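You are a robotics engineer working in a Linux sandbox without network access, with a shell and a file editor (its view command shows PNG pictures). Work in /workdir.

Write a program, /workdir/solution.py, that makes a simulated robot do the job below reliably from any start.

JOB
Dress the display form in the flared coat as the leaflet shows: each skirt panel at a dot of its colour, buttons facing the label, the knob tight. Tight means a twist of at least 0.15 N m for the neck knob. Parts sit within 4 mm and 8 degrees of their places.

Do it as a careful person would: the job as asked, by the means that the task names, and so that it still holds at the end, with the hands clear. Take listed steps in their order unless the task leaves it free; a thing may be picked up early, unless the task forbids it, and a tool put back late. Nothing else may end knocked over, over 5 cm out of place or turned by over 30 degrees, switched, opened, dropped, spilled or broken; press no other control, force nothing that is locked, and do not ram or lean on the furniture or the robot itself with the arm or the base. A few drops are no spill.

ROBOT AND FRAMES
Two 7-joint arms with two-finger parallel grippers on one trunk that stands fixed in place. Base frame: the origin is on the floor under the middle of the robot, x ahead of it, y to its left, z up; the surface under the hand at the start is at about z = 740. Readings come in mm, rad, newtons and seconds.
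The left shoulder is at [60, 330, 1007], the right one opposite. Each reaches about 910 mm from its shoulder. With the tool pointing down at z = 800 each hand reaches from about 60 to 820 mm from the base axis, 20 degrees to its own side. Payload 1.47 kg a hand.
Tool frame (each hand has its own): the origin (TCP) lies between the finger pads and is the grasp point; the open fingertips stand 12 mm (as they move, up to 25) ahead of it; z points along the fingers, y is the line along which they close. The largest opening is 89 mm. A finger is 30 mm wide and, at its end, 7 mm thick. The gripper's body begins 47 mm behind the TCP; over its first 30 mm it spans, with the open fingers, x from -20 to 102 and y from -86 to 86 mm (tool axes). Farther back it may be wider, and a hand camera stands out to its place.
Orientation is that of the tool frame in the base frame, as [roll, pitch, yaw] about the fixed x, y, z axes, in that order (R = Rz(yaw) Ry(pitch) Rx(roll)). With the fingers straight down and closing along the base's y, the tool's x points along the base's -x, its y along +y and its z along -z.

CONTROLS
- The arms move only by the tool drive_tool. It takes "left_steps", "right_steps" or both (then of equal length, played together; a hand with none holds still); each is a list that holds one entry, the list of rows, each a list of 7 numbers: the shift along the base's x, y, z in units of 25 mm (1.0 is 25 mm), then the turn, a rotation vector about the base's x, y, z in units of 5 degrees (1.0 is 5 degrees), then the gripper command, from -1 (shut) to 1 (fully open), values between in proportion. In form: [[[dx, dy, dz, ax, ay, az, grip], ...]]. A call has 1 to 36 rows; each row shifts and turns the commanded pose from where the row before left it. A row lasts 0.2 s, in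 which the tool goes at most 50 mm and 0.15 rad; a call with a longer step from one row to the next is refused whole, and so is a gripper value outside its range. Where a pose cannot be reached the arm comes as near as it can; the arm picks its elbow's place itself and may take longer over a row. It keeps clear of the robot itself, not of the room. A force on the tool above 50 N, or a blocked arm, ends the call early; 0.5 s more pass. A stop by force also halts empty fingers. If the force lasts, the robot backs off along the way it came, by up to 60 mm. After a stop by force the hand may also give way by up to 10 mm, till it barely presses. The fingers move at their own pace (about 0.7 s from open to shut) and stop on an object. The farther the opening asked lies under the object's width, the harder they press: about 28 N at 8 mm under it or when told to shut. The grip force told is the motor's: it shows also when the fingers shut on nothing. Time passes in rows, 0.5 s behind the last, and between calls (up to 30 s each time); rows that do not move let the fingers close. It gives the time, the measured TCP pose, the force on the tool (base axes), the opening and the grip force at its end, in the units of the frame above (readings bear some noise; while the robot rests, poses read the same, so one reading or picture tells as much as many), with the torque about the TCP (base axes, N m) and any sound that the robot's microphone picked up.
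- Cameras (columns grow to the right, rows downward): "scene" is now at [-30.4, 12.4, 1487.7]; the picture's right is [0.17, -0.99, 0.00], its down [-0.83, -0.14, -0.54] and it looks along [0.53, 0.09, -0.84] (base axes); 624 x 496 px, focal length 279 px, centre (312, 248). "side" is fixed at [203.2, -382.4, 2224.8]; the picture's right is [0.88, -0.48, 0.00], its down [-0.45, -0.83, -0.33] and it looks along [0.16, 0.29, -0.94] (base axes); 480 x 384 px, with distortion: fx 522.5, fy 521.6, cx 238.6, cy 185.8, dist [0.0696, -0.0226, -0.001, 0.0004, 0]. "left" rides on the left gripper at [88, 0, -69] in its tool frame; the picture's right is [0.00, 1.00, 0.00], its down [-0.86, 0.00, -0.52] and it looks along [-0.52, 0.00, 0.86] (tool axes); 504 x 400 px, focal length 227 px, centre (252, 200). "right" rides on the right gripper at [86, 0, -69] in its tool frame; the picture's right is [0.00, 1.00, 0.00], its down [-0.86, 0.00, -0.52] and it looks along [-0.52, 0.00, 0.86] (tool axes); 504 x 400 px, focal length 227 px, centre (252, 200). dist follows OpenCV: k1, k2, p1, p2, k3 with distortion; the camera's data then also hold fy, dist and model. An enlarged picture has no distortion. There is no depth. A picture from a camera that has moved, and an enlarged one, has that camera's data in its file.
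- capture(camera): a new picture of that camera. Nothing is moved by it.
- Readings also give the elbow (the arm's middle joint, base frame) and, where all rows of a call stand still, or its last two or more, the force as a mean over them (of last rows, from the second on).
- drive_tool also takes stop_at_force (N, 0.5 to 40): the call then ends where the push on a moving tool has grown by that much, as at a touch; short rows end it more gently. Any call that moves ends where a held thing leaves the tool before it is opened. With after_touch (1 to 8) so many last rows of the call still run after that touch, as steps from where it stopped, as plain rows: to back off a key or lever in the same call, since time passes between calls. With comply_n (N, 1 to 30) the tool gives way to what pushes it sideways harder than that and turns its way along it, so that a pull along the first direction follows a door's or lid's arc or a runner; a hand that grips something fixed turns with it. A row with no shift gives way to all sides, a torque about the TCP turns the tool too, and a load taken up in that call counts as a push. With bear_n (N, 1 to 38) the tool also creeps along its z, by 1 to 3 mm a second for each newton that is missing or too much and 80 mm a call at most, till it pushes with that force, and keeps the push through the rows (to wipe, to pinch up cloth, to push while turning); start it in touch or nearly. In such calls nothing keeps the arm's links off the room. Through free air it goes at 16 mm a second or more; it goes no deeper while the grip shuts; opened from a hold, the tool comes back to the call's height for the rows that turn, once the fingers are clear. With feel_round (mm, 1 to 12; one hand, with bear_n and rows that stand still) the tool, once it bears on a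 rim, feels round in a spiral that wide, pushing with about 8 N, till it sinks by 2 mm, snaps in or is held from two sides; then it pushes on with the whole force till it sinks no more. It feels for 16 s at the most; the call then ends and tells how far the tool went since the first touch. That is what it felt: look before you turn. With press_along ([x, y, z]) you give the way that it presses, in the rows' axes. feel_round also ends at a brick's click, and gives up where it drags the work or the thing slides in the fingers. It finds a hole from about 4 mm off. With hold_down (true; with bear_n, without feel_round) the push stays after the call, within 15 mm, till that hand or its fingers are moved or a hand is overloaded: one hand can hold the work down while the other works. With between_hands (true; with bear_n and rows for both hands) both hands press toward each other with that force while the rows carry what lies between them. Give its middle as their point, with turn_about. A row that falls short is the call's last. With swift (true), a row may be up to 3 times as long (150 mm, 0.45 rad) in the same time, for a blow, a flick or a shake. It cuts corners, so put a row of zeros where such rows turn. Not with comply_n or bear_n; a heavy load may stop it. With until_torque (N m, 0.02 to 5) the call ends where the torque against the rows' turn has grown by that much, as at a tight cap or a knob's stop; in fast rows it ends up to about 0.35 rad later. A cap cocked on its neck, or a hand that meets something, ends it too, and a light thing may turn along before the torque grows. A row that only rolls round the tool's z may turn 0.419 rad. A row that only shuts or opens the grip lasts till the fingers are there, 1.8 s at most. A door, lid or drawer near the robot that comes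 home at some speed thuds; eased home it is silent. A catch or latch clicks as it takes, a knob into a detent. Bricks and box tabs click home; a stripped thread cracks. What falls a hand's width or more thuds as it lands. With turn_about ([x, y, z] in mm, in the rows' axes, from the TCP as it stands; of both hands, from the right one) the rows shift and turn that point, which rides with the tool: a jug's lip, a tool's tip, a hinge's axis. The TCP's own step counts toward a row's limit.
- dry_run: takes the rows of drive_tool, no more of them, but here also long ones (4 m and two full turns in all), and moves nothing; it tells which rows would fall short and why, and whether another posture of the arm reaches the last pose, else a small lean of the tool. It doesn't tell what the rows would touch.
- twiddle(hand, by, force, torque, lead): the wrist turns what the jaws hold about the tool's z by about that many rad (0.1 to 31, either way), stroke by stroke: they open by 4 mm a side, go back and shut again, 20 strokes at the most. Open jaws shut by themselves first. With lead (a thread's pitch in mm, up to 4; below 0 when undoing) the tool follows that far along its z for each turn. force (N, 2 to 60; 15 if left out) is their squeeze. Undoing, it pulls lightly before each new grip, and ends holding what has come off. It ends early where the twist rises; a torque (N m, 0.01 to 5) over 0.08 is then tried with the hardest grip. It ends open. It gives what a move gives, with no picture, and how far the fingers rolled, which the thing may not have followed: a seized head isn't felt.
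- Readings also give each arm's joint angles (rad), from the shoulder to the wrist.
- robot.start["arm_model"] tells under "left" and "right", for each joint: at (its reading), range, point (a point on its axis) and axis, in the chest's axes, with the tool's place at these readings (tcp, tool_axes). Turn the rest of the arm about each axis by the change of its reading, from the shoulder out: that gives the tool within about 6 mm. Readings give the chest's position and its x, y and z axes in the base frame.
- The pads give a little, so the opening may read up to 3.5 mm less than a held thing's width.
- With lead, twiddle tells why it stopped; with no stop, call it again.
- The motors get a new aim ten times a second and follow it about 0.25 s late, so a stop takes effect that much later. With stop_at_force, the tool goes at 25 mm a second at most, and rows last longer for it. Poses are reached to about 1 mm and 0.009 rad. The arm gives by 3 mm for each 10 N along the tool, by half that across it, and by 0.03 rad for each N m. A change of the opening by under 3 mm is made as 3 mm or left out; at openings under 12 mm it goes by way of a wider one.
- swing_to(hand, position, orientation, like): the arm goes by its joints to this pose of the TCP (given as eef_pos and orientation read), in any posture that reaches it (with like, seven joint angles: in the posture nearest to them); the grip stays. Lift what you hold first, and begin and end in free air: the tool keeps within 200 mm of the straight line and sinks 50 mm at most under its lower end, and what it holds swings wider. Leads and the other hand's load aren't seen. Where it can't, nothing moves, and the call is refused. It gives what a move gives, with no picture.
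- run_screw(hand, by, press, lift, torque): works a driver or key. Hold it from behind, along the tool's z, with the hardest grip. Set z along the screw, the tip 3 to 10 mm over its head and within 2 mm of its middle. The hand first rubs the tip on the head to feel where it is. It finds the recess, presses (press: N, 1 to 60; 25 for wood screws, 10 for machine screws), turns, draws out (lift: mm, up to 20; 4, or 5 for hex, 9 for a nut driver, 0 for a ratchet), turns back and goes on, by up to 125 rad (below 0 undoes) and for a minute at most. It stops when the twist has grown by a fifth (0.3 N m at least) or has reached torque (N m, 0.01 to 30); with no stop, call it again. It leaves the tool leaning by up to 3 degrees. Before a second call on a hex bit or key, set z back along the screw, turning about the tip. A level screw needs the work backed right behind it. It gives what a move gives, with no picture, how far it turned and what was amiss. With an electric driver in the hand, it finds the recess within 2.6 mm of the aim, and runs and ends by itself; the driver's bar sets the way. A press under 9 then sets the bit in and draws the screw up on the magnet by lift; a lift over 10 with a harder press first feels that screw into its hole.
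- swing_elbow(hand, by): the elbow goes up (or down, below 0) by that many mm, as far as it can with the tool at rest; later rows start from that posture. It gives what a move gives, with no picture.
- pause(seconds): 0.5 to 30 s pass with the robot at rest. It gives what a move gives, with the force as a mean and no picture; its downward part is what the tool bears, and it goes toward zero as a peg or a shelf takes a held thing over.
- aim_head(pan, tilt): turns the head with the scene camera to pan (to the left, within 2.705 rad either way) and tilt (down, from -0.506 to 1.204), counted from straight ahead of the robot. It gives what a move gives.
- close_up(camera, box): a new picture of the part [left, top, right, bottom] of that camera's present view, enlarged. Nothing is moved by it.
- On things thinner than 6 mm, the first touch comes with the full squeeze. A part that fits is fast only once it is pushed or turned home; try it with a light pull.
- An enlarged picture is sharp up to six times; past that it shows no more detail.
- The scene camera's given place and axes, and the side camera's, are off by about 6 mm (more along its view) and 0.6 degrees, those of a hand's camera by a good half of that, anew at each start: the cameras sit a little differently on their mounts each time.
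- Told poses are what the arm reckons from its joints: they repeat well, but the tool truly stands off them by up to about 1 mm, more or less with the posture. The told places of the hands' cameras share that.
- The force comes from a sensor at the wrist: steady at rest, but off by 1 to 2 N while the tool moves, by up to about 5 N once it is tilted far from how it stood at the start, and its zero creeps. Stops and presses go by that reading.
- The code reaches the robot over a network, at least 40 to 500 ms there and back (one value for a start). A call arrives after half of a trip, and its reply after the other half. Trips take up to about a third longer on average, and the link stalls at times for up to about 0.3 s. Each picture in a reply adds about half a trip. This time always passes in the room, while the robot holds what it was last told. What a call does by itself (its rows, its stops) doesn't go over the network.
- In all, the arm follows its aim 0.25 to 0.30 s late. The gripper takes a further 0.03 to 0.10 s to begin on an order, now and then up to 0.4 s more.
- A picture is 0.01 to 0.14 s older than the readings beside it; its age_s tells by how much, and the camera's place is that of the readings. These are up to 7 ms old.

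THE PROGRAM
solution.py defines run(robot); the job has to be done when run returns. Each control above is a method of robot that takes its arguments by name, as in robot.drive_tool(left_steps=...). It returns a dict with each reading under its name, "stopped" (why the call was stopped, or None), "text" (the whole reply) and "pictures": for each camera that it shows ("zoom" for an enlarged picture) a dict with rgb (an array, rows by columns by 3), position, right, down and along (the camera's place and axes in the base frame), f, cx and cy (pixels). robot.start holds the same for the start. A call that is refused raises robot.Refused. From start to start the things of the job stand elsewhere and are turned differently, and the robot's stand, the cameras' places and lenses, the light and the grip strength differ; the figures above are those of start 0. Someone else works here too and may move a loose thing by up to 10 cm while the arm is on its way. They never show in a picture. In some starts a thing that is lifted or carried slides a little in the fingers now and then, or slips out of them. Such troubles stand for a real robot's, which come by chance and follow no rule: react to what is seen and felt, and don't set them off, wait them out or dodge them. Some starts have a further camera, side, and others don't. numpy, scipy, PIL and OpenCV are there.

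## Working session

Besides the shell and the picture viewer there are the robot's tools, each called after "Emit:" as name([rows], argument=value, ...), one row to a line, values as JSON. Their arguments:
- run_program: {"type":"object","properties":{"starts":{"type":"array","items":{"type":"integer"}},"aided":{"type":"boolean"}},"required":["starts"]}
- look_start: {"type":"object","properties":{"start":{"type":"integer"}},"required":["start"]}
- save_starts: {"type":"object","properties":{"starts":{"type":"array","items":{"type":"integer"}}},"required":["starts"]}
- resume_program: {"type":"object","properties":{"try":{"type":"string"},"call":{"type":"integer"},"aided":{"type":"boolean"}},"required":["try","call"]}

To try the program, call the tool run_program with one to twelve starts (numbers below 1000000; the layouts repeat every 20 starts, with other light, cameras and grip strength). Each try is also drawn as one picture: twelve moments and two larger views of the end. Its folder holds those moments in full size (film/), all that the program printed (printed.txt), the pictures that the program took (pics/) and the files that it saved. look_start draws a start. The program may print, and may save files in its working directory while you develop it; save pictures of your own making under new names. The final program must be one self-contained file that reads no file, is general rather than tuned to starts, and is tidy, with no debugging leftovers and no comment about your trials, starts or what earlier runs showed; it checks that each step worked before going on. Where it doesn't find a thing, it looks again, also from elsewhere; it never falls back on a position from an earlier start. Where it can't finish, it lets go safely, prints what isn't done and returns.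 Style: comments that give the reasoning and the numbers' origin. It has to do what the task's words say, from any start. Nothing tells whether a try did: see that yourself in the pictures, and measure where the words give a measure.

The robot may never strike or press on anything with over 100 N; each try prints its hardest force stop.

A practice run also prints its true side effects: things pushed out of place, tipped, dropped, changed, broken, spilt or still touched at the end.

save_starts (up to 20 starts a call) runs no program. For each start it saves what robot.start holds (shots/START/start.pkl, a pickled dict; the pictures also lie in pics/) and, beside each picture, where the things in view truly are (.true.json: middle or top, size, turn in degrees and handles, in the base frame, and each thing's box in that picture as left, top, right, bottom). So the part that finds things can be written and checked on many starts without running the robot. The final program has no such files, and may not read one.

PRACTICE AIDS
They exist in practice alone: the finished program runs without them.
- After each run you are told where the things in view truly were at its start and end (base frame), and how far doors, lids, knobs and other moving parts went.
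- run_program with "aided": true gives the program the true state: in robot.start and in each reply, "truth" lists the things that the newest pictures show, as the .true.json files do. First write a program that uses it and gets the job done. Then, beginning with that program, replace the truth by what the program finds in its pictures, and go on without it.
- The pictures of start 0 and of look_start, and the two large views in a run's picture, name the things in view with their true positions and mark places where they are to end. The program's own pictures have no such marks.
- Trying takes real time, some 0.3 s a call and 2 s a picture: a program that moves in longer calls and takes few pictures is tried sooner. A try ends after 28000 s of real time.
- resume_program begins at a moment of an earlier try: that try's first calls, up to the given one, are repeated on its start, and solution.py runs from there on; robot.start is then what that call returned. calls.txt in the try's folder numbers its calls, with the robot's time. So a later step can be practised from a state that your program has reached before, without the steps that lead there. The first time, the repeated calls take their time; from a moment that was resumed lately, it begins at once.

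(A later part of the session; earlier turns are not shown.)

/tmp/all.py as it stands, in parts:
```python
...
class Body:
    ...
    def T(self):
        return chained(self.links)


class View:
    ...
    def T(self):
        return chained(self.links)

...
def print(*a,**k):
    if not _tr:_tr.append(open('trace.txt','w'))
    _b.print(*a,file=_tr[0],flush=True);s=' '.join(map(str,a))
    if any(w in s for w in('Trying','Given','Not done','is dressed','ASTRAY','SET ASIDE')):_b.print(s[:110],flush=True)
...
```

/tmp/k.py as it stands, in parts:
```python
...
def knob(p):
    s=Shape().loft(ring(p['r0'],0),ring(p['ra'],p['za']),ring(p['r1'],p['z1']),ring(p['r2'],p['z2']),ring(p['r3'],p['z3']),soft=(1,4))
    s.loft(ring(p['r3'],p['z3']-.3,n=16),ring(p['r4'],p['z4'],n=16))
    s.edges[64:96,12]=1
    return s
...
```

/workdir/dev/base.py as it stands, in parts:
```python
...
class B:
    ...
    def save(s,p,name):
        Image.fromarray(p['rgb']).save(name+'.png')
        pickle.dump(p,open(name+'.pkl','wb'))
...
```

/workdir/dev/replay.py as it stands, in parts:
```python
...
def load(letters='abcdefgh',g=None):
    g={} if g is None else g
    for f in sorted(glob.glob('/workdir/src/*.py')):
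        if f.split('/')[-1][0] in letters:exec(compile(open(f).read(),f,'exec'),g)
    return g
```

Emit:
run_program(starts=[127,95,49,178,145,0,68,115,137,185])

```text
start 127: the program ran to its end; ended at 1726 s after 797 calls; force stops 0; side effects: none; picture: runs/045_start127/film.png
truly, at the start (base frame, mm): skirt panel middle [308.0, 273.0, 755.0], turned 180.0 degrees; skirt panel middle [374.0, 273.0, 755.0], turned 180.0 degrees; skirt panel middle [440.0, 273.0, 755.0], turned 180.0 degrees; skirt panel middle [506.0, 273.0, 755.0], turned 180.0 degrees; skirt panel middle [572.0, 273.0, 755.0], turned 180.0 degrees; skirt panel middle [308.0, -153.0, 755.0], turned 0.0 degrees; skirt panel middle [374.0, -153.0, 755.0], turned 0.0 degrees; skirt panel middle [440.0, -153.0, 755.0], turned 0.0 degrees; skirt panel middle [506.0, -153.0, 755.0], turned 0.0 degrees; skirt panel middle [572.0, -153.0, 755.0], turned 0.0 degrees; coat sleeve middle [520.0, 457.0, 816.0], turned 90.0 degrees; coat sleeve middle [520.0, 393.0, 816.0], turned -90.0 degrees; waist belt middle [284.0, -331.0, 755.0], turned -40.0 degrees; coat bodice middle [407.0, 532.0, 794.0], turned -56.0 degrees; stand collar middle [361.0, -321.0, 755.0], turned -11.0 degrees; neck disc middle [464.0, -350.0, 753.0], turned 174.0 degrees
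truly, at the end (base frame, mm): skirt panel middle [444.0, 10.0, 830.0], turned -19.0 degrees; skirt panel middle [407.0, 61.0, 830.0], turned -91.0 degrees; skirt panel middle [502.0, 91.0, 830.0], turned 125.0 degrees; skirt panel middle [445.0, 111.0, 830.0], turned -163.0 degrees; skirt panel middle [501.0, 29.0, 830.0], turned 53.0 degrees; skirt panel middle [417.0, 30.0, 830.0], turned -55.0 degrees; skirt panel middle [476.0, 111.0, 830.0], turned 161.0 degrees; skirt panel middle [475.0, 10.0, 830.0], turned 17.0 degrees; skirt panel middle [418.0, 92.0, 830.0], turned -127.0 degrees; skirt panel middle [513.0, 59.0, 830.0], turned 89.0 degrees; coat sleeve middle [460.0, 110.0, 941.0], turned 89.0 degrees; coat sleeve middle [459.0, 11.0, 941.0], turned -91.0 degrees; waist belt middle [459.0, 61.0, 898.0], turned -38.0 degrees; coat bodice middle [460.0, 61.0, 954.0], turned -91.0 degrees; stand collar middle [460.0, 61.0, 993.0], turned -166.0 degrees; neck disc middle [460.0, 61.0, 1008.0], turned -128.0 degrees
std F20 16.1 15.7 9.5 15.4 | 4 3 7 7 6 4 12 7 11
extra F20 tw0.24:9.4/6:OK tw0.32:3.0/3:- | 8 4 4 10 7 5 6 6 7
flick F20 | 8 3 6 5 9 7 10 10 8
slow F20 | 5 2 6 5 7 5 8 9 7
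The form is dressed and the knob is tight.

start 95: the program ran to its end; ended at 1799 s after 836 calls; force stops 0; side effects: none; picture: runs/045_start95/film.png
truly, at the start (base frame, mm): skirt panel middle [408.0, 273.0, 755.0], turned 180.0 degrees; skirt panel middle [474.0, 273.0, 755.0], turned 180.0 degrees; skirt panel middle [540.0, 273.0, 755.0], turned 180.0 degrees; skirt panel middle [606.0, 273.0, 755.0], turned 180.0 degrees; skirt panel middle [672.0, 273.0, 755.0], turned 180.0 degrees; skirt panel middle [408.0, -153.0, 755.0], turned 0.0 degrees; skirt panel middle [474.0, -153.0, 755.0], turned 0.0 degrees; skirt panel middle [540.0, -153.0, 755.0], turned 0.0 degrees; skirt panel middle [606.0, -153.0, 755.0], turned 0.0 degrees; skirt panel middle [672.0, -153.0, 755.0], turned 0.0 degrees; coat sleeve middle [620.0, 457.0, 816.0], turned 90.0 degrees; coat sleeve middle [620.0, 393.0, 816.0], turned -90.0 degrees; waist belt middle [417.0, -348.0, 755.0], turned 16.0 degrees; coat bodice middle [792.0, 435.0, 767.0], turned 96.0 degrees; stand collar middle [675.0, -352.0, 755.0], turned 2.0 degrees; neck disc middle [617.0, -371.0, 753.0], turned 135.0 degrees
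truly, at the end (base frame, mm): skirt panel middle [508.0, 59.0, 830.0], turned -91.0 degrees; skirt panel middle [544.0, 9.0, 830.0], turned -18.0 degrees; skirt panel middle [604.0, 89.0, 830.0], turned 126.0 degrees; skirt panel middle [603.0, 27.0, 830.0], turned 54.0 degrees; skirt panel middle [544.0, 109.0, 830.0], turned -163.0 degrees; skirt panel middle [518.0, 28.0, 830.0], turned -54.0 degrees; skirt panel middle [577.0, 9.0, 830.0], turned 18.0 degrees; skirt panel middle [577.0, 109.0, 830.0], turned 162.0 degrees; skirt panel middle [518.0, 90.0, 830.0], turned -127.0 degrees; skirt panel middle [613.0, 59.0, 830.0], turned 90.0 degrees; coat sleeve middle [561.0, 108.0, 941.0], turned 89.0 degrees; coat sleeve middle [560.0, 9.0, 941.0], turned -91.0 degrees; waist belt middle [561.0, 58.0, 898.0], turned 44.0 degrees; coat bodice middle [561.0, 58.0, 954.0], turned -91.0 degrees; stand collar middle [561.0, 58.0, 993.0], turned 57.0 degrees; neck disc middle [560.0, 59.0, 1008.0], turned -135.0 degrees
Looking again: the belt has gone astray.
Looking again: the bodice has gone astray.
Looking again: the bodice has gone astray.
std F22 19.9 15.7 2.3 | 13 10 6 7 9 6 5 6 5
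extra F22 tw0.24:1.1/2:OK tw0.32:3.0/3:- | 18 12 13 7 9 12 11 8 19
flick F22 | 12 11 11 7 10 10 16 10 15
slow F22 | 14 6 12 9 10 11 11 10 12
The form is dressed and the knob is tight.

start 49: the program ran to its end; ended at 421 s after 181 calls; force stops 0; side effects: none; picture: runs/045_start49/film.png
truly, at the start (base frame, mm): skirt panel middle [458.0, 273.0, 755.0], turned 180.0 degrees; skirt panel middle [524.0, 273.0, 755.0], turned 180.0 degrees; skirt panel middle [590.0, 273.0, 755.0], turned 180.0 degrees; skirt panel middle [656.0, 273.0, 755.0], turned 180.0 degrees; skirt panel middle [722.0, 273.0, 755.0], turned 180.0 degrees; skirt panel middle [458.0, -153.0, 755.0], turned 0.0 degrees; skirt panel middle [524.0, -153.0, 755.0], turned 0.0 degrees; skirt panel middle [590.0, -153.0, 755.0], turned 0.0 degrees; skirt panel middle [656.0, -153.0, 755.0], turned 0.0 degrees; skirt panel middle [722.0, -153.0, 755.0], turned 0.0 degrees; coat sleeve middle [670.0, 457.0, 816.0], turned 90.0 degrees; coat sleeve middle [670.0, 393.0, 816.0], turned -90.0 degrees; waist belt middle [756.0, -389.0, 752.0], turned -99.0 degrees; coat bodice middle [837.0, 369.0, 767.0], turned -99.0 degrees; stand collar middle [505.0, -385.0, 753.0], turned -98.0 degrees; neck disc middle [527.0, -305.0, 753.0], turned -50.0 degrees
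truly, at the end (base frame, mm): skirt panel middle [458.0, 273.0, 755.0], turned -180.0 degrees; skirt panel middle [524.0, 273.0, 755.0], turned 180.0 degrees; skirt panel middle [591.0, 12.0, 837.0], turned -18.0 degrees; skirt panel middle [558.0, 61.0, 830.0], turned -90.0 degrees; skirt panel middle [594.0, 110.0, 830.0], turned -162.0 degrees; skirt panel middle [458.0, -153.0, 755.0], turned 0.0 degrees; skirt panel middle [524.0, -153.0, 755.0], turned 0.0 degrees; skirt panel middle [590.0, -153.0, 755.0], turned 0.0 degrees; skirt panel middle [656.0, -153.0, 755.0], turned 0.0 degrees; skirt panel middle [722.0, -153.0, 755.0], turned 0.0 degrees; coat sleeve middle [670.0, 457.0, 816.0], turned 90.0 degrees; coat sleeve middle [670.0, 393.0, 816.0], turned -90.0 degrees; waist belt middle [756.0, -389.0, 752.0], turned -99.0 degrees; coat bodice middle [837.0, 369.0, 767.0], turned -99.0 degrees; stand collar middle [505.0, -385.0, 753.0], turned -98.0 degrees; neck disc middle [527.0, -305.0, 753.0], turned -50.0 degrees
Looking again: the form has gone astray.
Looking again: the red panel has gone astray.
Given up: the red panel is not to be found again.
Not done: 3 x red panel, 5 x cream panel, 1 x belt, 1 x bodice, 2 x sleeve, 1 x collar, 1 x neck disc, 1 x knob.

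start 178: the program ran to its end; ended at 1529 s after 781 calls; force stops 0; side effects: none; picture: runs/045_start178/film.png
truly, at the start (base frame, mm): skirt panel middle [308.0, 273.0, 755.0], turned 180.0 degrees; skirt panel middle [374.0, 273.0, 755.0], turned 180.0 degrees; skirt panel middle [440.0, 273.0, 755.0], turned 180.0 degrees; skirt panel middle [506.0, 273.0, 755.0], turned 180.0 degrees; skirt panel middle [572.0, 273.0, 755.0], turned 180.0 degrees; skirt panel middle [308.0, -153.0, 755.0], turned 0.0 degrees; skirt panel middle [374.0, -153.0, 755.0], turned 0.0 degrees; skirt panel middle [440.0, -153.0, 755.0], turned 0.0 degrees; skirt panel middle [506.0, -153.0, 755.0], turned 0.0 degrees; skirt panel middle [572.0, -153.0, 755.0], turned 0.0 degrees; coat sleeve middle [520.0, 457.0, 816.0], turned 90.0 degrees; coat sleeve middle [520.0, 393.0, 816.0], turned -90.0 degrees; waist belt middle [377.0, -369.0, 755.0], turned 164.0 degrees; coat bodice middle [439.0, 425.0, 799.0], turned -123.0 degrees; stand collar middle [279.0, -336.0, 755.0], turned 50.0 degrees; neck disc middle [495.0, -300.0, 753.0], turned -90.0 degrees
truly, at the end (base frame, mm): skirt panel middle [406.0, 59.0, 830.0], turned -90.0 degrees; skirt panel middle [443.0, 110.0, 830.0], turned -162.0 degrees; skirt panel middle [502.0, 90.0, 830.0], turned 126.0 degrees; skirt panel middle [442.0, 9.0, 830.0], turned -18.0 degrees; skirt panel middle [502.0, 29.0, 830.0], turned 54.0 degrees; skirt panel middle [416.0, 28.0, 830.0], turned -54.0 degrees; skirt panel middle [476.0, 110.0, 830.0], turned 162.0 degrees; skirt panel middle [476.0, 9.0, 830.0], turned 18.0 degrees; skirt panel middle [416.0, 90.0, 830.0], turned -126.0 degrees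; skirt panel middle [512.0, 59.0, 830.0], turned 90.0 degrees; coat sleeve middle [460.0, 109.0, 941.0], turned 90.0 degrees; coat sleeve middle [459.0, 11.0, 941.0], turned -90.0 degrees; waist belt middle [460.0, 60.0, 898.0], turned 142.0 degrees; coat bodice middle [459.0, 60.0, 954.0], turned -90.0 degrees; stand collar middle [459.0, 60.0, 993.0], turned 21.0 degrees; neck disc middle [459.0, 60.0, 1008.0], turned -33.0 degrees
std F23 20.9 15.5 2.4 | 13 15 16 8 5 7 5 4 3
extra F22 tw0.24:0.8/2:OK tw0.32:3.0/3:- | 11 13 13 10 7 6 5 5 6
flick F23 | 17 13 13 6 7 13 12 8 9
slow F23 | 6 13 8 11 8 6 5 4 3
The form is dressed and the knob is tight.

start 145: the program ran to its end; ended at 1581 s after 816 calls; force stops 0; side effects: none; picture: runs/045_start145/film.png
truly, at the start (base frame, mm): skirt panel middle [358.0, 273.0, 755.0], turned 180.0 degrees; skirt panel middle [424.0, 273.0, 755.0], turned 180.0 degrees; skirt panel middle [490.0, 273.0, 755.0], turned 180.0 degrees; skirt panel middle [556.0, 273.0, 755.0], turned 180.0 degrees; skirt panel middle [622.0, 273.0, 755.0], turned 180.0 degrees; skirt panel middle [358.0, -153.0, 755.0], turned 0.0 degrees; skirt panel middle [424.0, -153.0, 755.0], turned 0.0 degrees; skirt panel middle [490.0, -153.0, 755.0], turned 0.0 degrees; skirt panel middle [556.0, -153.0, 755.0], turned 0.0 degrees; skirt panel middle [622.0, -153.0, 755.0], turned 0.0 degrees; coat sleeve middle [570.0, 457.0, 816.0], turned 90.0 degrees; coat sleeve middle [570.0, 393.0, 816.0], turned -90.0 degrees; waist belt middle [320.0, -16.0, 755.0], turned 135.0 degrees; coat bodice middle [414.0, 542.0, 790.0], turned 107.0 degrees; stand collar middle [507.0, -297.0, 755.0], turned -64.0 degrees; neck disc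 middle [487.0, -385.0, 751.0], turned -158.0 degrees
truly, at the end (base frame, mm): skirt panel middle [492.0, 110.0, 830.0], turned -162.0 degrees; skirt panel middle [456.0, 61.0, 830.0], turned -90.0 degrees; skirt panel middle [492.0, 11.0, 830.0], turned -18.0 degrees; skirt panel middle [551.0, 92.0, 830.0], turned 126.0 degrees; skirt panel middle [552.0, 30.0, 830.0], turned 54.0 degrees; skirt panel middle [466.0, 30.0, 830.0], turned -54.0 degrees; skirt panel middle [525.0, 10.0, 830.0], turned 18.0 degrees; skirt panel middle [562.0, 61.0, 830.0], turned 90.0 degrees; skirt panel middle [525.0, 111.0, 830.0], turned 162.0 degrees; skirt panel middle [467.0, 92.0, 830.0], turned -126.0 degrees; coat sleeve middle [511.0, 110.0, 941.0], turned 89.0 degrees; coat sleeve middle [509.0, 11.0, 941.0], turned -91.0 degrees; waist belt middle [510.0, 60.0, 898.0], turned 112.0 degrees; coat bodice middle [509.0, 61.0, 954.0], turned -91.0 degrees; stand collar middle [510.0, 60.0, 993.0], turned -34.0 degrees; neck disc middle [510.0, 60.0, 1008.0], turned -72.0 degrees
Trying again: the left arm's swing ended early: stopped (left hand): the arm was blocked; the commanded pose is now the measured one.
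Trying again: the right arm's swing ended early: stopped (right hand): the held thing left the tool; the commanded pose is now the measured one.
Looking again: the neck disc has gone astray.
std F26 18.3 15.7 4.1 | 7 7 11 12 6 4 4 3 3
extra F26 tw0.24:3.0/5:OK tw0.32:3.0/3:- | 12 11 3 6 15 12 9 9 17
flick F26 | 13 11 12 3 9 17 4 6 15
slow F26 | 10 18 10 -0 9 12 11 7 15
The form is dressed and the knob is tight.

start 0: the program ran to its end; ended at 1341 s after 749 calls; force stops 0; side effects: none; picture: runs/045_start0/film.png
truly, at the start (base frame, mm): skirt panel middle [358.0, 323.0, 755.0], turned 180.0 degrees; skirt panel middle [424.0, 323.0, 755.0], turned 180.0 degrees; skirt panel middle [490.0, 323.0, 755.0], turned 180.0 degrees; skirt panel middle [556.0, 323.0, 755.0], turned 180.0 degrees; skirt panel middle [622.0, 323.0, 755.0], turned 180.0 degrees; skirt panel middle [358.0, -103.0, 755.0], turned 0.0 degrees; skirt panel middle [424.0, -103.0, 755.0], turned 0.0 degrees; skirt panel middle [490.0, -103.0, 755.0], turned 0.0 degrees; skirt panel middle [556.0, -103.0, 755.0], turned 0.0 degrees; skirt panel middle [622.0, -103.0, 755.0], turned 0.0 degrees; coat sleeve middle [570.0, 507.0, 816.0], turned 90.0 degrees; coat sleeve middle [570.0, 443.0, 816.0], turned -90.0 degrees; waist belt middle [320.0, -313.0, 754.0], turned -35.0 degrees; coat bodice middle [337.0, 472.0, 799.0], turned 92.0 degrees; stand collar middle [644.0, -308.0, 755.0], turned -28.0 degrees; neck disc middle [530.0, -305.0, 753.0], turned -5.0 degrees
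truly, at the end (base frame, mm): skirt panel middle [491.0, 158.0, 830.0], turned -162.0 degrees; skirt panel middle [492.0, 58.0, 830.0], turned -18.0 degrees; skirt panel middle [550.0, 139.0, 830.0], turned 126.0 degrees; skirt panel middle [551.0, 77.0, 830.0], turned 54.0 degrees; skirt panel middle [455.0, 108.0, 830.0], turned -90.0 degrees; skirt panel middle [524.0, 58.0, 830.0], turned 18.0 degrees; skirt panel middle [560.0, 108.0, 830.0], turned 90.0 degrees; skirt panel middle [525.0, 158.0, 830.0], turned 162.0 degrees; skirt panel middle [466.0, 77.0, 830.0], turned -54.0 degrees; skirt panel middle [466.0, 139.0, 830.0], turned -126.0 degrees; coat sleeve middle [509.0, 158.0, 941.0], turned 90.0 degrees; coat sleeve middle [508.0, 59.0, 941.0], turned -90.0 degrees; waist belt middle [508.0, 108.0, 898.0], turned 114.0 degrees; coat bodice middle [508.0, 108.0, 954.0], turned -90.0 degrees; stand collar middle [508.0, 108.0, 993.0], turned 11.0 degrees; neck disc middle [508.0, 108.0, 1008.0], turned 52.0 degrees
std F28 21.1 16.1 1.1 | 13 8 6 7 6 5 4 3 4
extra F28 tw0.24:0.9/2:OK tw0.32:3.0/4:- | 15 11 12 17 14 11 11 7 7
flick F28 | 10 9 17 24 16 12 10 8 6
slow F28 | 11 8 7 7 5 4 3 2 3
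The form is dressed and the knob is tight.

start 68: the program ran to its end; ended at 1488 s after 704 calls; force stops 0; side effects: none; picture: runs/045_start68/film.png
truly, at the start (base frame, mm): skirt panel middle [308.0, 173.0, 755.0], turned 180.0 degrees; skirt panel middle [374.0, 173.0, 755.0], turned 180.0 degrees; skirt panel middle [440.0, 173.0, 755.0], turned 180.0 degrees; skirt panel middle [506.0, 173.0, 755.0], turned 180.0 degrees; skirt panel middle [572.0, 173.0, 755.0], turned 180.0 degrees; skirt panel middle [308.0, -253.0, 755.0], turned 0.0 degrees; skirt panel middle [374.0, -253.0, 755.0], turned 0.0 degrees; skirt panel middle [440.0, -253.0, 755.0], turned 0.0 degrees; skirt panel middle [506.0, -253.0, 755.0], turned 0.0 degrees; skirt panel middle [572.0, -253.0, 755.0], turned 0.0 degrees; coat sleeve middle [520.0, 357.0, 816.0], turned 90.0 degrees; coat sleeve middle [520.0, 293.0, 816.0], turned -90.0 degrees; waist belt middle [349.0, -474.0, 755.0], turned 165.0 degrees; coat bodice middle [609.0, 300.0, 799.0], turned -165.0 degrees; stand collar middle [465.0, -397.0, 755.0], turned -134.0 degrees; neck disc middle [498.0, -467.0, 753.0], turned -78.0 degrees
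truly, at the end (base frame, mm): skirt panel middle [501.0, -71.0, 830.0], turned 53.0 degrees; skirt panel middle [503.0, -9.0, 830.0], turned 125.0 degrees; skirt panel middle [443.0, 11.0, 830.0], turned -163.0 degrees; skirt panel middle [406.0, -39.0, 830.0], turned -91.0 degrees; skirt panel middle [442.0, -89.0, 830.0], turned -19.0 degrees; skirt panel middle [477.0, 10.0, 830.0], turned 161.0 degrees; skirt panel middle [416.0, -70.0, 830.0], turned -55.0 degrees; skirt panel middle [474.0, -90.0, 830.0], turned 17.0 degrees; skirt panel middle [417.0, -8.0, 830.0], turned -127.0 degrees; skirt panel middle [512.0, -41.0, 830.0], turned 89.0 degrees; coat sleeve middle [459.0, 10.0, 941.0], turned 90.0 degrees; coat sleeve middle [460.0, -89.0, 941.0], turned -90.0 degrees; waist belt middle [460.0, -40.0, 898.0], turned 164.0 degrees; coat bodice middle [460.0, -39.0, 954.0], turned -90.0 degrees; stand collar middle [459.0, -39.0, 993.0], turned -134.0 degrees; neck disc middle [459.0, -40.0, 1008.0], turned 10.0 degrees
std F28 21.1 15.9 1.1 | 10 7 -3 12 8 6 5 5 4
extra F27 tw0.24:1.0/2:OK tw0.32:3.0/2:- | 14 16 12 11 3 7 5 4 5
flick F27 | 17 12 10 5 14 17 18 10 -0
slow F28 | 6 17 17 12 6 20 11 11 6
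The form is dressed and the knob is tight.

start 115: the program ran to its end; ended at 1700 s after 877 calls; force stops 0; side effects: none; picture: runs/045_start115/film.png
truly, at the start (base frame, mm): skirt panel middle [408.0, 273.0, 755.0], turned 180.0 degrees; skirt panel middle [474.0, 273.0, 755.0], turned 180.0 degrees; skirt panel middle [540.0, 273.0, 755.0], turned 180.0 degrees; skirt panel middle [606.0, 273.0, 755.0], turned 180.0 degrees; skirt panel middle [672.0, 273.0, 755.0], turned 180.0 degrees; skirt panel middle [408.0, -153.0, 755.0], turned 0.0 degrees; skirt panel middle [474.0, -153.0, 755.0], turned 0.0 degrees; skirt panel middle [540.0, -153.0, 755.0], turned 0.0 degrees; skirt panel middle [606.0, -153.0, 755.0], turned 0.0 degrees; skirt panel middle [672.0, -153.0, 755.0], turned 0.0 degrees; coat sleeve middle [620.0, 457.0, 816.0], turned 90.0 degrees; coat sleeve middle [620.0, 393.0, 816.0], turned -90.0 degrees; waist belt middle [417.0, -348.0, 755.0], turned 16.0 degrees; coat bodice middle [792.0, 435.0, 767.0], turned 96.0 degrees; stand collar middle [675.0, -352.0, 755.0], turned 2.0 degrees; neck disc middle [617.0, -371.0, 753.0], turned 135.0 degrees
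truly, at the end (base frame, mm): skirt panel middle [507.0, 59.0, 830.0], turned -90.0 degrees; skirt panel middle [543.0, 9.0, 830.0], turned -18.0 degrees; skirt panel middle [602.0, 91.0, 830.0], turned 126.0 degrees; skirt panel middle [602.0, 28.0, 830.0], turned 54.0 degrees; skirt panel middle [543.0, 110.0, 830.0], turned -162.0 degrees; skirt panel middle [518.0, 29.0, 830.0], turned -54.0 degrees; skirt panel middle [576.0, 10.0, 830.0], turned 18.0 degrees; skirt panel middle [576.0, 110.0, 830.0], turned 162.0 degrees; skirt panel middle [612.0, 60.0, 830.0], turned 90.0 degrees; skirt panel middle [517.0, 90.0, 830.0], turned -126.0 degrees; coat sleeve middle [560.0, 109.0, 941.0], turned 89.0 degrees; coat sleeve middle [559.0, 10.0, 941.0], turned -91.0 degrees; waist belt middle [561.0, 60.0, 898.0], turned 19.0 degrees; coat bodice middle [560.0, 60.0, 954.0], turned -91.0 degrees; stand collar middle [560.0, 60.0, 993.0], turned 56.0 degrees; neck disc middle [560.0, 59.0, 1008.0], turned -171.0 degrees
Looking again: the bodice has gone astray.
Looking again: the bodice has gone astray.
std F28 19.9 15.7 2.4 | 12 11 9 5 5 6 4 3 3
extra F28 tw0.24:1.0/2:OK tw0.32:3.0/3:- | 12 11 8 7 11 17 13 11 11
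flick F28 | 12 17 10 10 10 16 15 14 10
slow F27 | 8 10 16 13 8 13 21 12 9
The form is dressed and the knob is tight.

start 137: the program ran to its end; ended at 1566 s after 847 calls; force stops 0; side effects: none; picture: runs/045_start137/film.png
truly, at the start (base frame, mm): skirt panel middle [508.0, 223.0, 755.0], turned 180.0 degrees; skirt panel middle [574.0, 223.0, 755.0], turned 180.0 degrees; skirt panel middle [640.0, 223.0, 755.0], turned 180.0 degrees; skirt panel middle [706.0, 223.0, 755.0], turned 180.0 degrees; skirt panel middle [772.0, 223.0, 755.0], turned 180.0 degrees; skirt panel middle [508.0, -203.0, 755.0], turned 0.0 degrees; skirt panel middle [574.0, -203.0, 755.0], turned 0.0 degrees; skirt panel middle [640.0, -203.0, 755.0], turned 0.0 degrees; skirt panel middle [706.0, -203.0, 755.0], turned 0.0 degrees; skirt panel middle [772.0, -203.0, 755.0], turned 0.0 degrees; coat sleeve middle [720.0, 407.0, 816.0], turned 90.0 degrees; coat sleeve middle [720.0, 343.0, 816.0], turned -90.0 degrees; waist belt middle [694.0, -400.0, 755.0], turned 23.0 degrees; coat bodice middle [651.0, 409.0, 799.0], turned 101.0 degrees; stand collar middle [477.0, -86.0, 755.0], turned -57.0 degrees; neck disc middle [616.0, -406.0, 753.0], turned 81.0 degrees
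truly, at the end (base frame, mm): skirt panel middle [567.0, 26.0, 830.0], turned -91.0 degrees; skirt panel middle [662.0, 55.0, 830.0], turned 126.0 degrees; skirt panel middle [662.0, -6.0, 830.0], turned 54.0 degrees; skirt panel middle [603.0, -25.0, 830.0], turned -18.0 degrees; skirt panel middle [603.0, 75.0, 830.0], turned -162.0 degrees; skirt panel middle [577.0, 56.0, 830.0], turned -126.0 degrees; skirt panel middle [636.0, 75.0, 830.0], turned 162.0 degrees; skirt panel middle [672.0, 25.0, 830.0], turned 90.0 degrees; skirt panel middle [577.0, -6.0, 830.0], turned -54.0 degrees; skirt panel middle [636.0, -26.0, 830.0], turned 18.0 degrees; coat sleeve middle [620.0, 74.0, 941.0], turned 90.0 degrees; coat sleeve middle [619.0, -25.0, 941.0], turned -90.0 degrees; waist belt middle [619.0, 24.0, 898.0], turned 79.0 degrees; coat bodice middle [620.0, 25.0, 954.0], turned -90.0 degrees; stand collar middle [621.0, 25.0, 993.0], turned -43.0 degrees; neck disc middle [620.0, 25.0, 1008.0], turned 148.0 degrees
Looking again: the collar has gone astray.
std F28 20.2 15.7 2.2 | 6 7 15 12 11 6 7 5 5
extra F28 tw0.24:0.2/2:OK tw0.32:3.0/3:- | 10 10 15 17 14 9 14 16 12
flick F28 | 8 18 19 12 11 16 18 17 11
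slow F28 | 15 17 8 6 6 4 4 5 2
The form is dressed and the knob is tight.

start 185: the program ran to its end; ended at 1772 s after 819 calls; force stops 0; side effects: none; picture: runs/045_start185/film.png
truly, at the start (base frame, mm): skirt panel middle [358.0, 273.0, 755.0], turned 180.0 degrees; skirt panel middle [424.0, 273.0, 755.0], turned 180.0 degrees; skirt panel middle [490.0, 273.0, 755.0], turned 180.0 degrees; skirt panel middle [556.0, 273.0, 755.0], turned 180.0 degrees; skirt panel middle [622.0, 273.0, 755.0], turned 180.0 degrees; skirt panel middle [358.0, -153.0, 755.0], turned 0.0 degrees; skirt panel middle [424.0, -153.0, 755.0], turned 0.0 degrees; skirt panel middle [490.0, -153.0, 755.0], turned 0.0 degrees; skirt panel middle [556.0, -153.0, 755.0], turned 0.0 degrees; skirt panel middle [622.0, -153.0, 755.0], turned 0.0 degrees; coat sleeve middle [570.0, 457.0, 816.0], turned 90.0 degrees; coat sleeve middle [570.0, 393.0, 816.0], turned -90.0 degrees; waist belt middle [320.0, -16.0, 755.0], turned 135.0 degrees; coat bodice middle [415.0, 542.0, 790.0], turned 107.0 degrees; stand collar middle [507.0, -297.0, 755.0], turned -64.0 degrees; neck disc middle [487.0, -385.0, 751.0], turned -158.0 degrees
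truly, at the end (base frame, mm): skirt panel middle [496.0, 110.0, 830.0], turned -165.0 degrees; skirt panel middle [457.0, 62.0, 830.0], turned -93.0 degrees; skirt panel middle [491.0, 9.0, 830.0], turned -21.0 degrees; skirt panel middle [553.0, 88.0, 830.0], turned 123.0 degrees; skirt panel middle [550.0, 25.0, 830.0], turned 51.0 degrees; skirt panel middle [466.0, 29.0, 830.0], turned -57.0 degrees; skirt panel middle [523.0, 7.0, 830.0], turned 15.0 degrees; skirt panel middle [528.0, 108.0, 830.0], turned 159.0 degrees; skirt panel middle [468.0, 92.0, 830.0], turned -129.0 degrees; skirt panel middle [562.0, 56.0, 830.0], turned 87.0 degrees; coat sleeve middle [512.0, 109.0, 941.0], turned 88.0 degrees; coat sleeve middle [508.0, 10.0, 941.0], turned -92.0 degrees; waist belt middle [510.0, 59.0, 898.0], turned 100.0 degrees; coat bodice middle [510.0, 59.0, 954.0], turned -92.0 degrees; stand collar middle [510.0, 59.0, 993.0], turned -35.0 degrees; neck disc middle [510.0, 59.0, 1008.0], turned -70.0 degrees
std F21 17.3 12.0 16.2 14.1 12.5 | 4 4 2 3 2 2 2 2 2
extra F21 tw0.24:3.9/4:OK tw0.32:3.0/3:- | 6 3 3 3 2 1 -1 -0 -0
flick F21 | 6 2 4 3 3 3 3 3 2
slow F21 | 5 5 3 3 2 3 2 2 1
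The form is dressed and the knob is tight.
```

```bash
cd /workdir && cp final_v2.py solution.py; python3 - <<'E'
import pickle,cv2,numpy as np
from PIL import Image,ImageDraw
W=Image.new('RGB',(1600,960))
k=0
for n in (185,127,0):
    P=pickle.load(open(f'/workdir/runs/045_start{n}/knob.pkl','rb'))
    for tag,L in P:
        im=Image.fromarray(cv2.imdecode(L[1][2],1)).resize((400,320));ImageDraw.Draw(im).text((3,3),f'{n} {tag} f{L[1][3]}',fill=(0,255,255));W.paste(im,(k%4*400,k//4*320));k+=1
W.save('/tmp/m.png')
E
```

```text
(no output)
```

View /tmp/m.png

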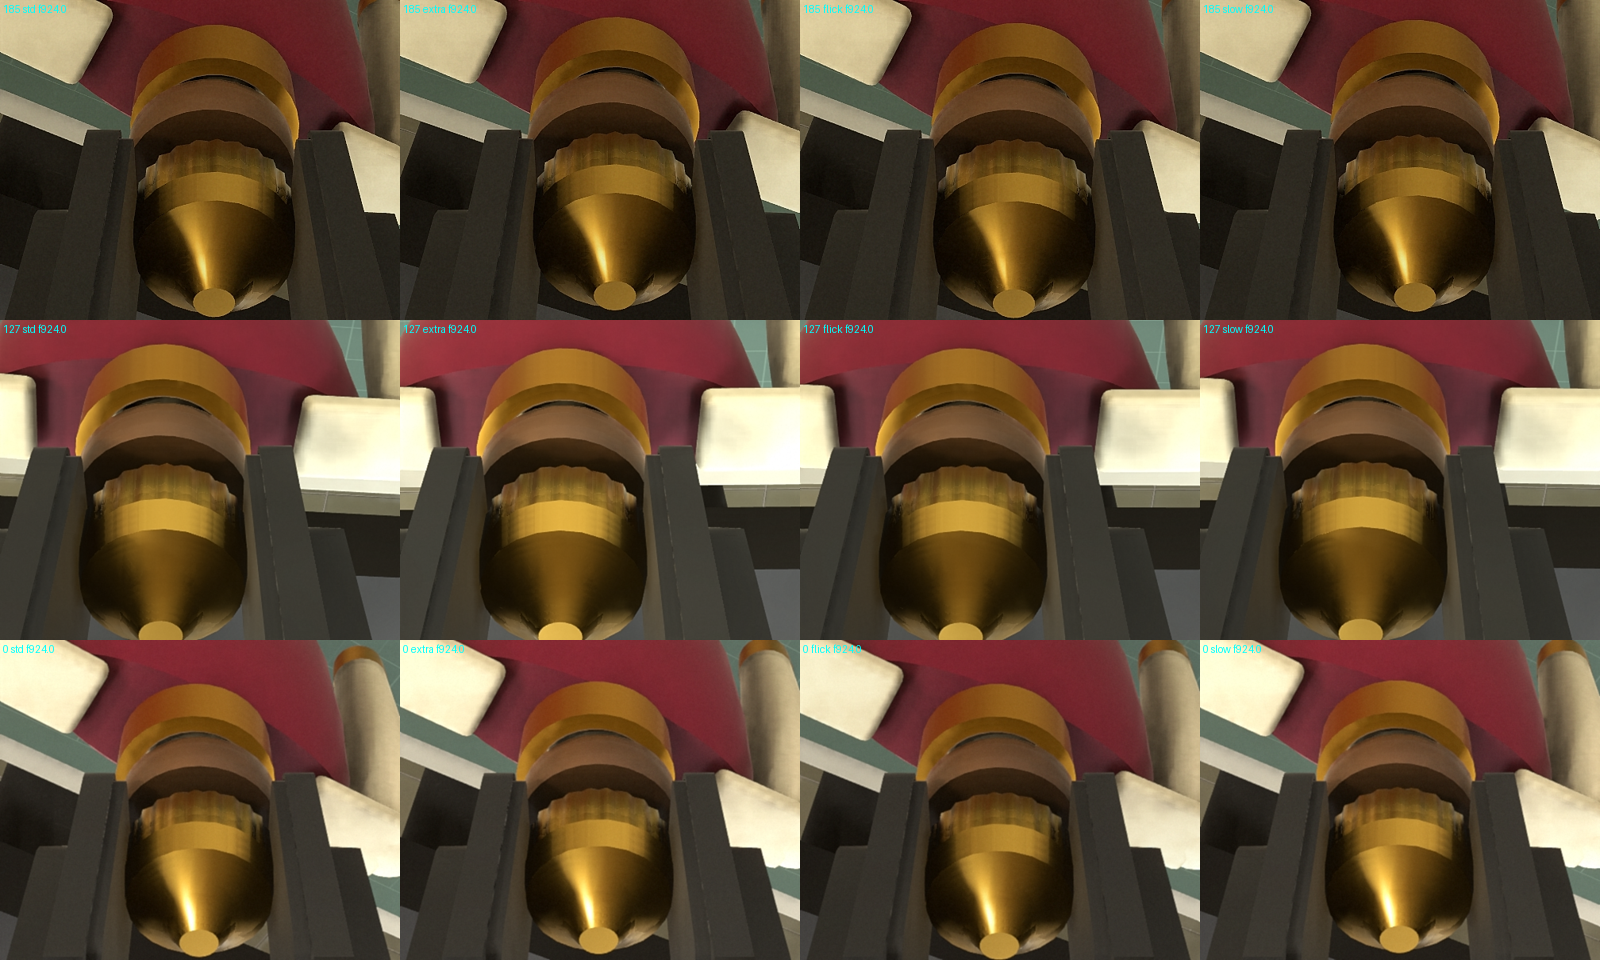

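```bash
cd /workdir && cat > dev/ribs.py <<'E'
import pickle,cv2,numpy as np,glob,sys
def edge(rgb):
    g=cv2.GaussianBlur(rgb.astype(float)[...,1]-.6*rgb[...,2],(0,0),1.0)
    d=np.gradient(np.log(np.clip(g,2,None)),axis=0)
    return d
def track(L):
    ims=[cv2.imdecode(l[2],1) for l in L];D=[edge(i) for i in ims]
    # find the apex: strongest dark->bright step in the middle
    m=np.mean(D,0);s=cv2.blur(m,(30,3))[150:215,190:320];y,x=np.unravel_index(s.argmax(),s.shape);y+=150;x+=190
    # centre of the arc
    def prof(d,x0):
        xs=np.arange(x0-42,x0+43);ys=[]
        for u in xs:
            c=int(y+((u-x0)/42)**2*9);w=np.clip(d[c-9:c+9,u],0,None)**3;ys.append(c-9+(w@np.arange(18))/(w.sum()+1e-12))
        return xs,np.array(ys)
    for _ in range(3):
        xs,ys=prof(m,x);p=np.polyfit(xs,ys,2);x=int(np.clip(-p[1]/2/p[0],190,320));y=int(np.polyval(p,x))
    R=[]
    for d in D:
        xs,ys=prof(d,x);R.append(ys-np.polyval(np.polyfit(xs,ys,2),xs))
    R=np.array(R)*np.hanning(85)**.5;u=xs-x
    per=max(np.arange(18,32,.25),key=lambda P:np.abs(R@np.exp(2j*np.pi*u/P)).sum())
    ph=np.angle(R@np.exp(2j*np.pi*u/per));dp=(np.diff(ph)+2)%(2*np.pi)-2
    return dp/20,per
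for f in sorted(glob.glob(sys.argv[1])):
    for tag,L in pickle.load(open(f,'rb')):
        slip,per=track(L);dy=np.array([(b[0]-a[0]+3)%(2*np.pi)-3 for a,b in zip(L,L[1:])]);phi=np.cumsum(dy-slip);T=-np.array([l[1] for l in L[1:]])
        ok=slip<.04
        est=np.mean(T[ok]+.15*phi[ok]) if ok.any() else np.nan
        print(f.split('start')[1][:3].strip('/'),f'{tag:6}',f'P{per:.0f} slip',' '.join(f'{100*s:2.0f}' for s in slip),' T',' '.join(f'{100*t:2.0f}' for t in T),f' undo0={est:.3f} turned {phi[-1]:.2f}')
E
python3 dev/ribs.py 'runs/045_start*/knob.pkl'
```

```text
0/k std    P22 slip  8  1 -0  0  0  0  0  0  0  T 13  8  6  7  6  5  4  3  4  undo0=0.123 turned 0.81
0/k extra  P22 slip  6 12 11  5  1 -0  0  0 -0  T 15 11 12 17 14 11 11  7  7  undo0=0.153 turned 0.56
0/k flick  P22 slip  8 12  8  2  1 -0  1 -0  0  T 10  9 17 24 16 12 10  8  6  undo0=0.177 turned 0.59
0/k slow   P22 slip  1  1  1 -0  1 -0 -0  0  0  T 11  8  7  7  5  4  3  2  3  undo0=0.127 turned 0.87
115 std    P20 slip  1  1  0 -0  0  0  0  0 -1  T 12 11  9  5  5  6  4  3  3  undo0=0.137 turned 0.88
115 extra  P20 slip 10  8 12 11 10 10 12 11 12  T 12 11  8  7 11 17 13 11 11  undo0=nan turned -0.07
115 flick  P21 slip 11  8 10 13 10  9  6 12 12  T 12 17 10 10 10 16 15 14 10  undo0=nan turned -0.02
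115 slow   P20 slip 11 10  5 10 13 10  6 -0  0  T  8 10 16 13  8 13 21 12  9  undo0=0.133 turned 0.23
127 std    P24 slip 11 12 11 10 12 11 11 11 11  T  4  3  7  7  6  4 12  7 11  undo0=nan turned -0.10
127 extra  P25 slip 11 11 12 11 12 12 11 11 12  T  8  4  4 10  7  5  6  6  7  undo0=nan turned -0.12
127 flick  P25 slip 11 12 12 10 12 11 11 11 11  T  8  3  6  5  9  7 10 10  8  undo0=nan turned -0.11
127 slow   P24 slip 11 12 12 10 12 12 12 10 12  T  5  2  6  5  7  5  8  9  7  undo0=nan turned -0.12
137 std    P24 slip 12 10  7  1  0  0  0 -0  0  T  6  7 15 12 11  6  7  5  5  undo0=0.130 turned 0.60
137 extra  P24 slip 10 11  9  4 11 11 10  3 -0  T 10 10 15 17 14  9 14 16 12  undo0=0.169 turned 0.21
137 flick  P24 slip 11  9  5 12 11 11  5  1 -0  T  8 18 19 12 11 16 18 17 11  undo0=0.173 turned 0.27
137 slow   P24 slip -0  1  0  0  0  0  0 -0  0  T 15 17  8  6  6  4  4  5  2  undo0=0.148 turned 0.89
145 std    P23 slip 11 11  5  1  0  0  0  0 -0  T  7  7 11 12  6  4  4  3  3  undo0=0.108 turned 0.61
145 extra  P23 slip 11 11 13 12 11 12 12 12 11  T 12 11  3  6 15 12  9  9 17  undo0=nan turned -0.16
145 flick  P23 slip 11 12 12 13 11 11 12 11 11  T 13 11 12  3  9 17  4  6 15  undo0=nan turned -0.16
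145 slow   P23 slip 11 12 12 12 11 12 12 12 11  T 10 18 10 -0  9 12 11  7 15  undo0=nan turned -0.16
178 std    P20 slip 10  6  2  0  0  0 -0  0 -0  T 13 15 16  8  5  7  5  4  3  undo0=0.129 turned 0.71
178 extra  P32 slip  6 13 16 17  2 -0 11 19  9  T 11 13 13 10  7  6  5  5  6  undo0=0.068 turned -0.03
178 flick  P21 slip  7 12 10 12 12  6  1 10 11  T 17 13 13  6  7 13 12  8  9  undo0=0.135 turned 0.08
178 slow   P32 slip -1  3  5  5 -3  1 11  8  9  T  6 13  8 11  8  6  5  4  3  undo0=0.126 turned 0.52
185 std    P24 slip  0  0  0 -0  0  0 -0 -0  0  T  4  4  2  3  2  2  2  2  2  undo0=0.100 turned 0.89
185 extra  P25 slip  0 -0 -0 -0  0  0 -0  0  0  T  6  3  3  3  2  1 -1 -0 -0  undo0=0.093 turned 0.89
185 flick  P24 slip  1  0  0  0 -0  0  0  0 -0  T  6  2  4  3  3  3  3  3  2  undo0=0.105 turned 0.89
185 slow   P24 slip  0  1 -0  0 -0 -0  0 -0  0  T  5  5  3  3  2  3  2  2  1  undo0=0.103 turned 0.89
68 std    P22 slip  3 11 13  7  1  0 -0  0  0  T 10  7 -3 12  8  6  5  5  4  undo0=0.108 turned 0.54
68 extra  P23 slip  5  5  0  0  0 -0 -0 -0 -0  T 14 16 12 11  3  7  5  4  5  undo0=0.141 turned 0.80
68 flick  P22 slip  8  7 13 12  9  9  5 11 12  T 17 12 10  5 14 17 18 10 -0  undo0=nan turned 0.04
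68 slow   P22 slip 12  6  5 12 12  8  2  0 -0  T  6 17 17 12  6 20 11 11  6  undo0=0.127 turned 0.33
95 std    P22 slip -0  0  0  0  0  0  0 -0  0  T 13 10  6  7  9  6  5  6  5  undo0=0.148 turned 0.89
95 extra  P22 slip 11 12 11 12 12 10 12 12 10  T 18 12 13  7  9 12 11  8 19  undo0=nan turned -0.12
95 flick  P22 slip  9 11 12 12 11 11 12 11 11  T 12 11 11  7 10 10 16 10 15  undo0=nan turned -0.11
95 slow   P22 slip 11 12 10 12 12 10 12 11 11  T 14  6 12  9 10 11 11 10 12  undo0=nan turned -0.12
```

```bash
cd /workdir && awk '{printf "%s:%s:%s ", $1,$2,$4}' runs/045_start49/calls.txt | cut -c2200-5200; ls runs/045_start49/pics/*.png | xargs -n1 basename | tr '\n' ' '
```

```text
122:274.5:swing_to 123:277.8:swing_to 124:280.2:swing_to 125:280.4:close_up 126:285.0:swing_to 127:287.4:swing_to 128:289.3:swing_to 129:292.0:swing_to 130:292.2:close_up 131:295.3:swing_to 132:297.4:swing_to 133:300.0:swing_to 134:302.5:swing_to 135:302.6:close_up 136:305.0:swing_to 137:307.5:swing_to 138:311.9:swing_to 139:312.1:close_up 140:316.2:swing_to 141:320.7:swing_to 142:321.1:close_up 143:323.4:swing_to 144:323.6:close_up 145:330.8:swing_to 146:331.0:close_up 147:337.9:swing_to 148:338.1:close_up 149:346.8:swing_to 150:349.5:swing_to 151:351.9:swing_to 152:354.2:swing_to 153:354.4:close_up 154:357.2:swing_to 155:359.5:swing_to 156:362.7:swing_to 157:364.9:swing_to 158:365.1:close_up 159:370.0:swing_to 160:372.3:swing_to 161:374.8:swing_to 162:376.6:swing_to 163:378.2:swing_to 164:378.4:close_up 165:380.8:swing_to 166:382.5:swing_to 167:384.8:swing_to 168:387.4:swing_to 169:389.8:swing_to 170:390.0:close_up 171:393.0:swing_to 172:393.2:close_up 173:400.9:swing_to 174:402.8:swing_to 175:403.0:close_up 176:409.6:swing_to 177:412.1:swing_to 178:412.3:close_up 179:419.3:swing_to 180:421.0:swing_to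 
000_left.png 000_right.png 000_scene.png 000_side.png 008_scene.png 009_zoom.png 014_zoom.png 020_zoom.png 023_zoom.png 026_zoom.png 034_zoom.png 036_zoom.png 039_zoom.png 041_zoom.png 045_zoom.png 046_zoom.png 047_zoom.png 049_zoom.png 052_zoom.png 057_zoom.png 061_zoom.png 066_zoom.png 067_zoom.png 073_zoom.png 074_zoom.png 077_zoom.png 078_zoom.png 081_zoom.png 082_zoom.png 084_zoom.png 085_zoom.png 089_zoom.png 090_zoom.png 093_zoom.png 094_zoom.png 100_zoom.png 101_zoom.png 107_zoom.png 109_zoom.png 111_zoom.png 114_zoom.png 117_zoom.png 122_zoom.png 123_zoom.png 128_zoom.png 129_zoom.png 134_zoom.png 135_zoom.png 138_zoom.png 143_zoom.png 149_zoom.png 154_zoom.png 160_zoom.png 165_zoom.png 168_zoom.png 170_zoom.png 173_zoom.png 175_zoom.png 181_zoom.png 186_zoom.png 193_zoom.png 200_zoom.png 202_zoom.png 205_zoom.png 209_zoom.png 
```

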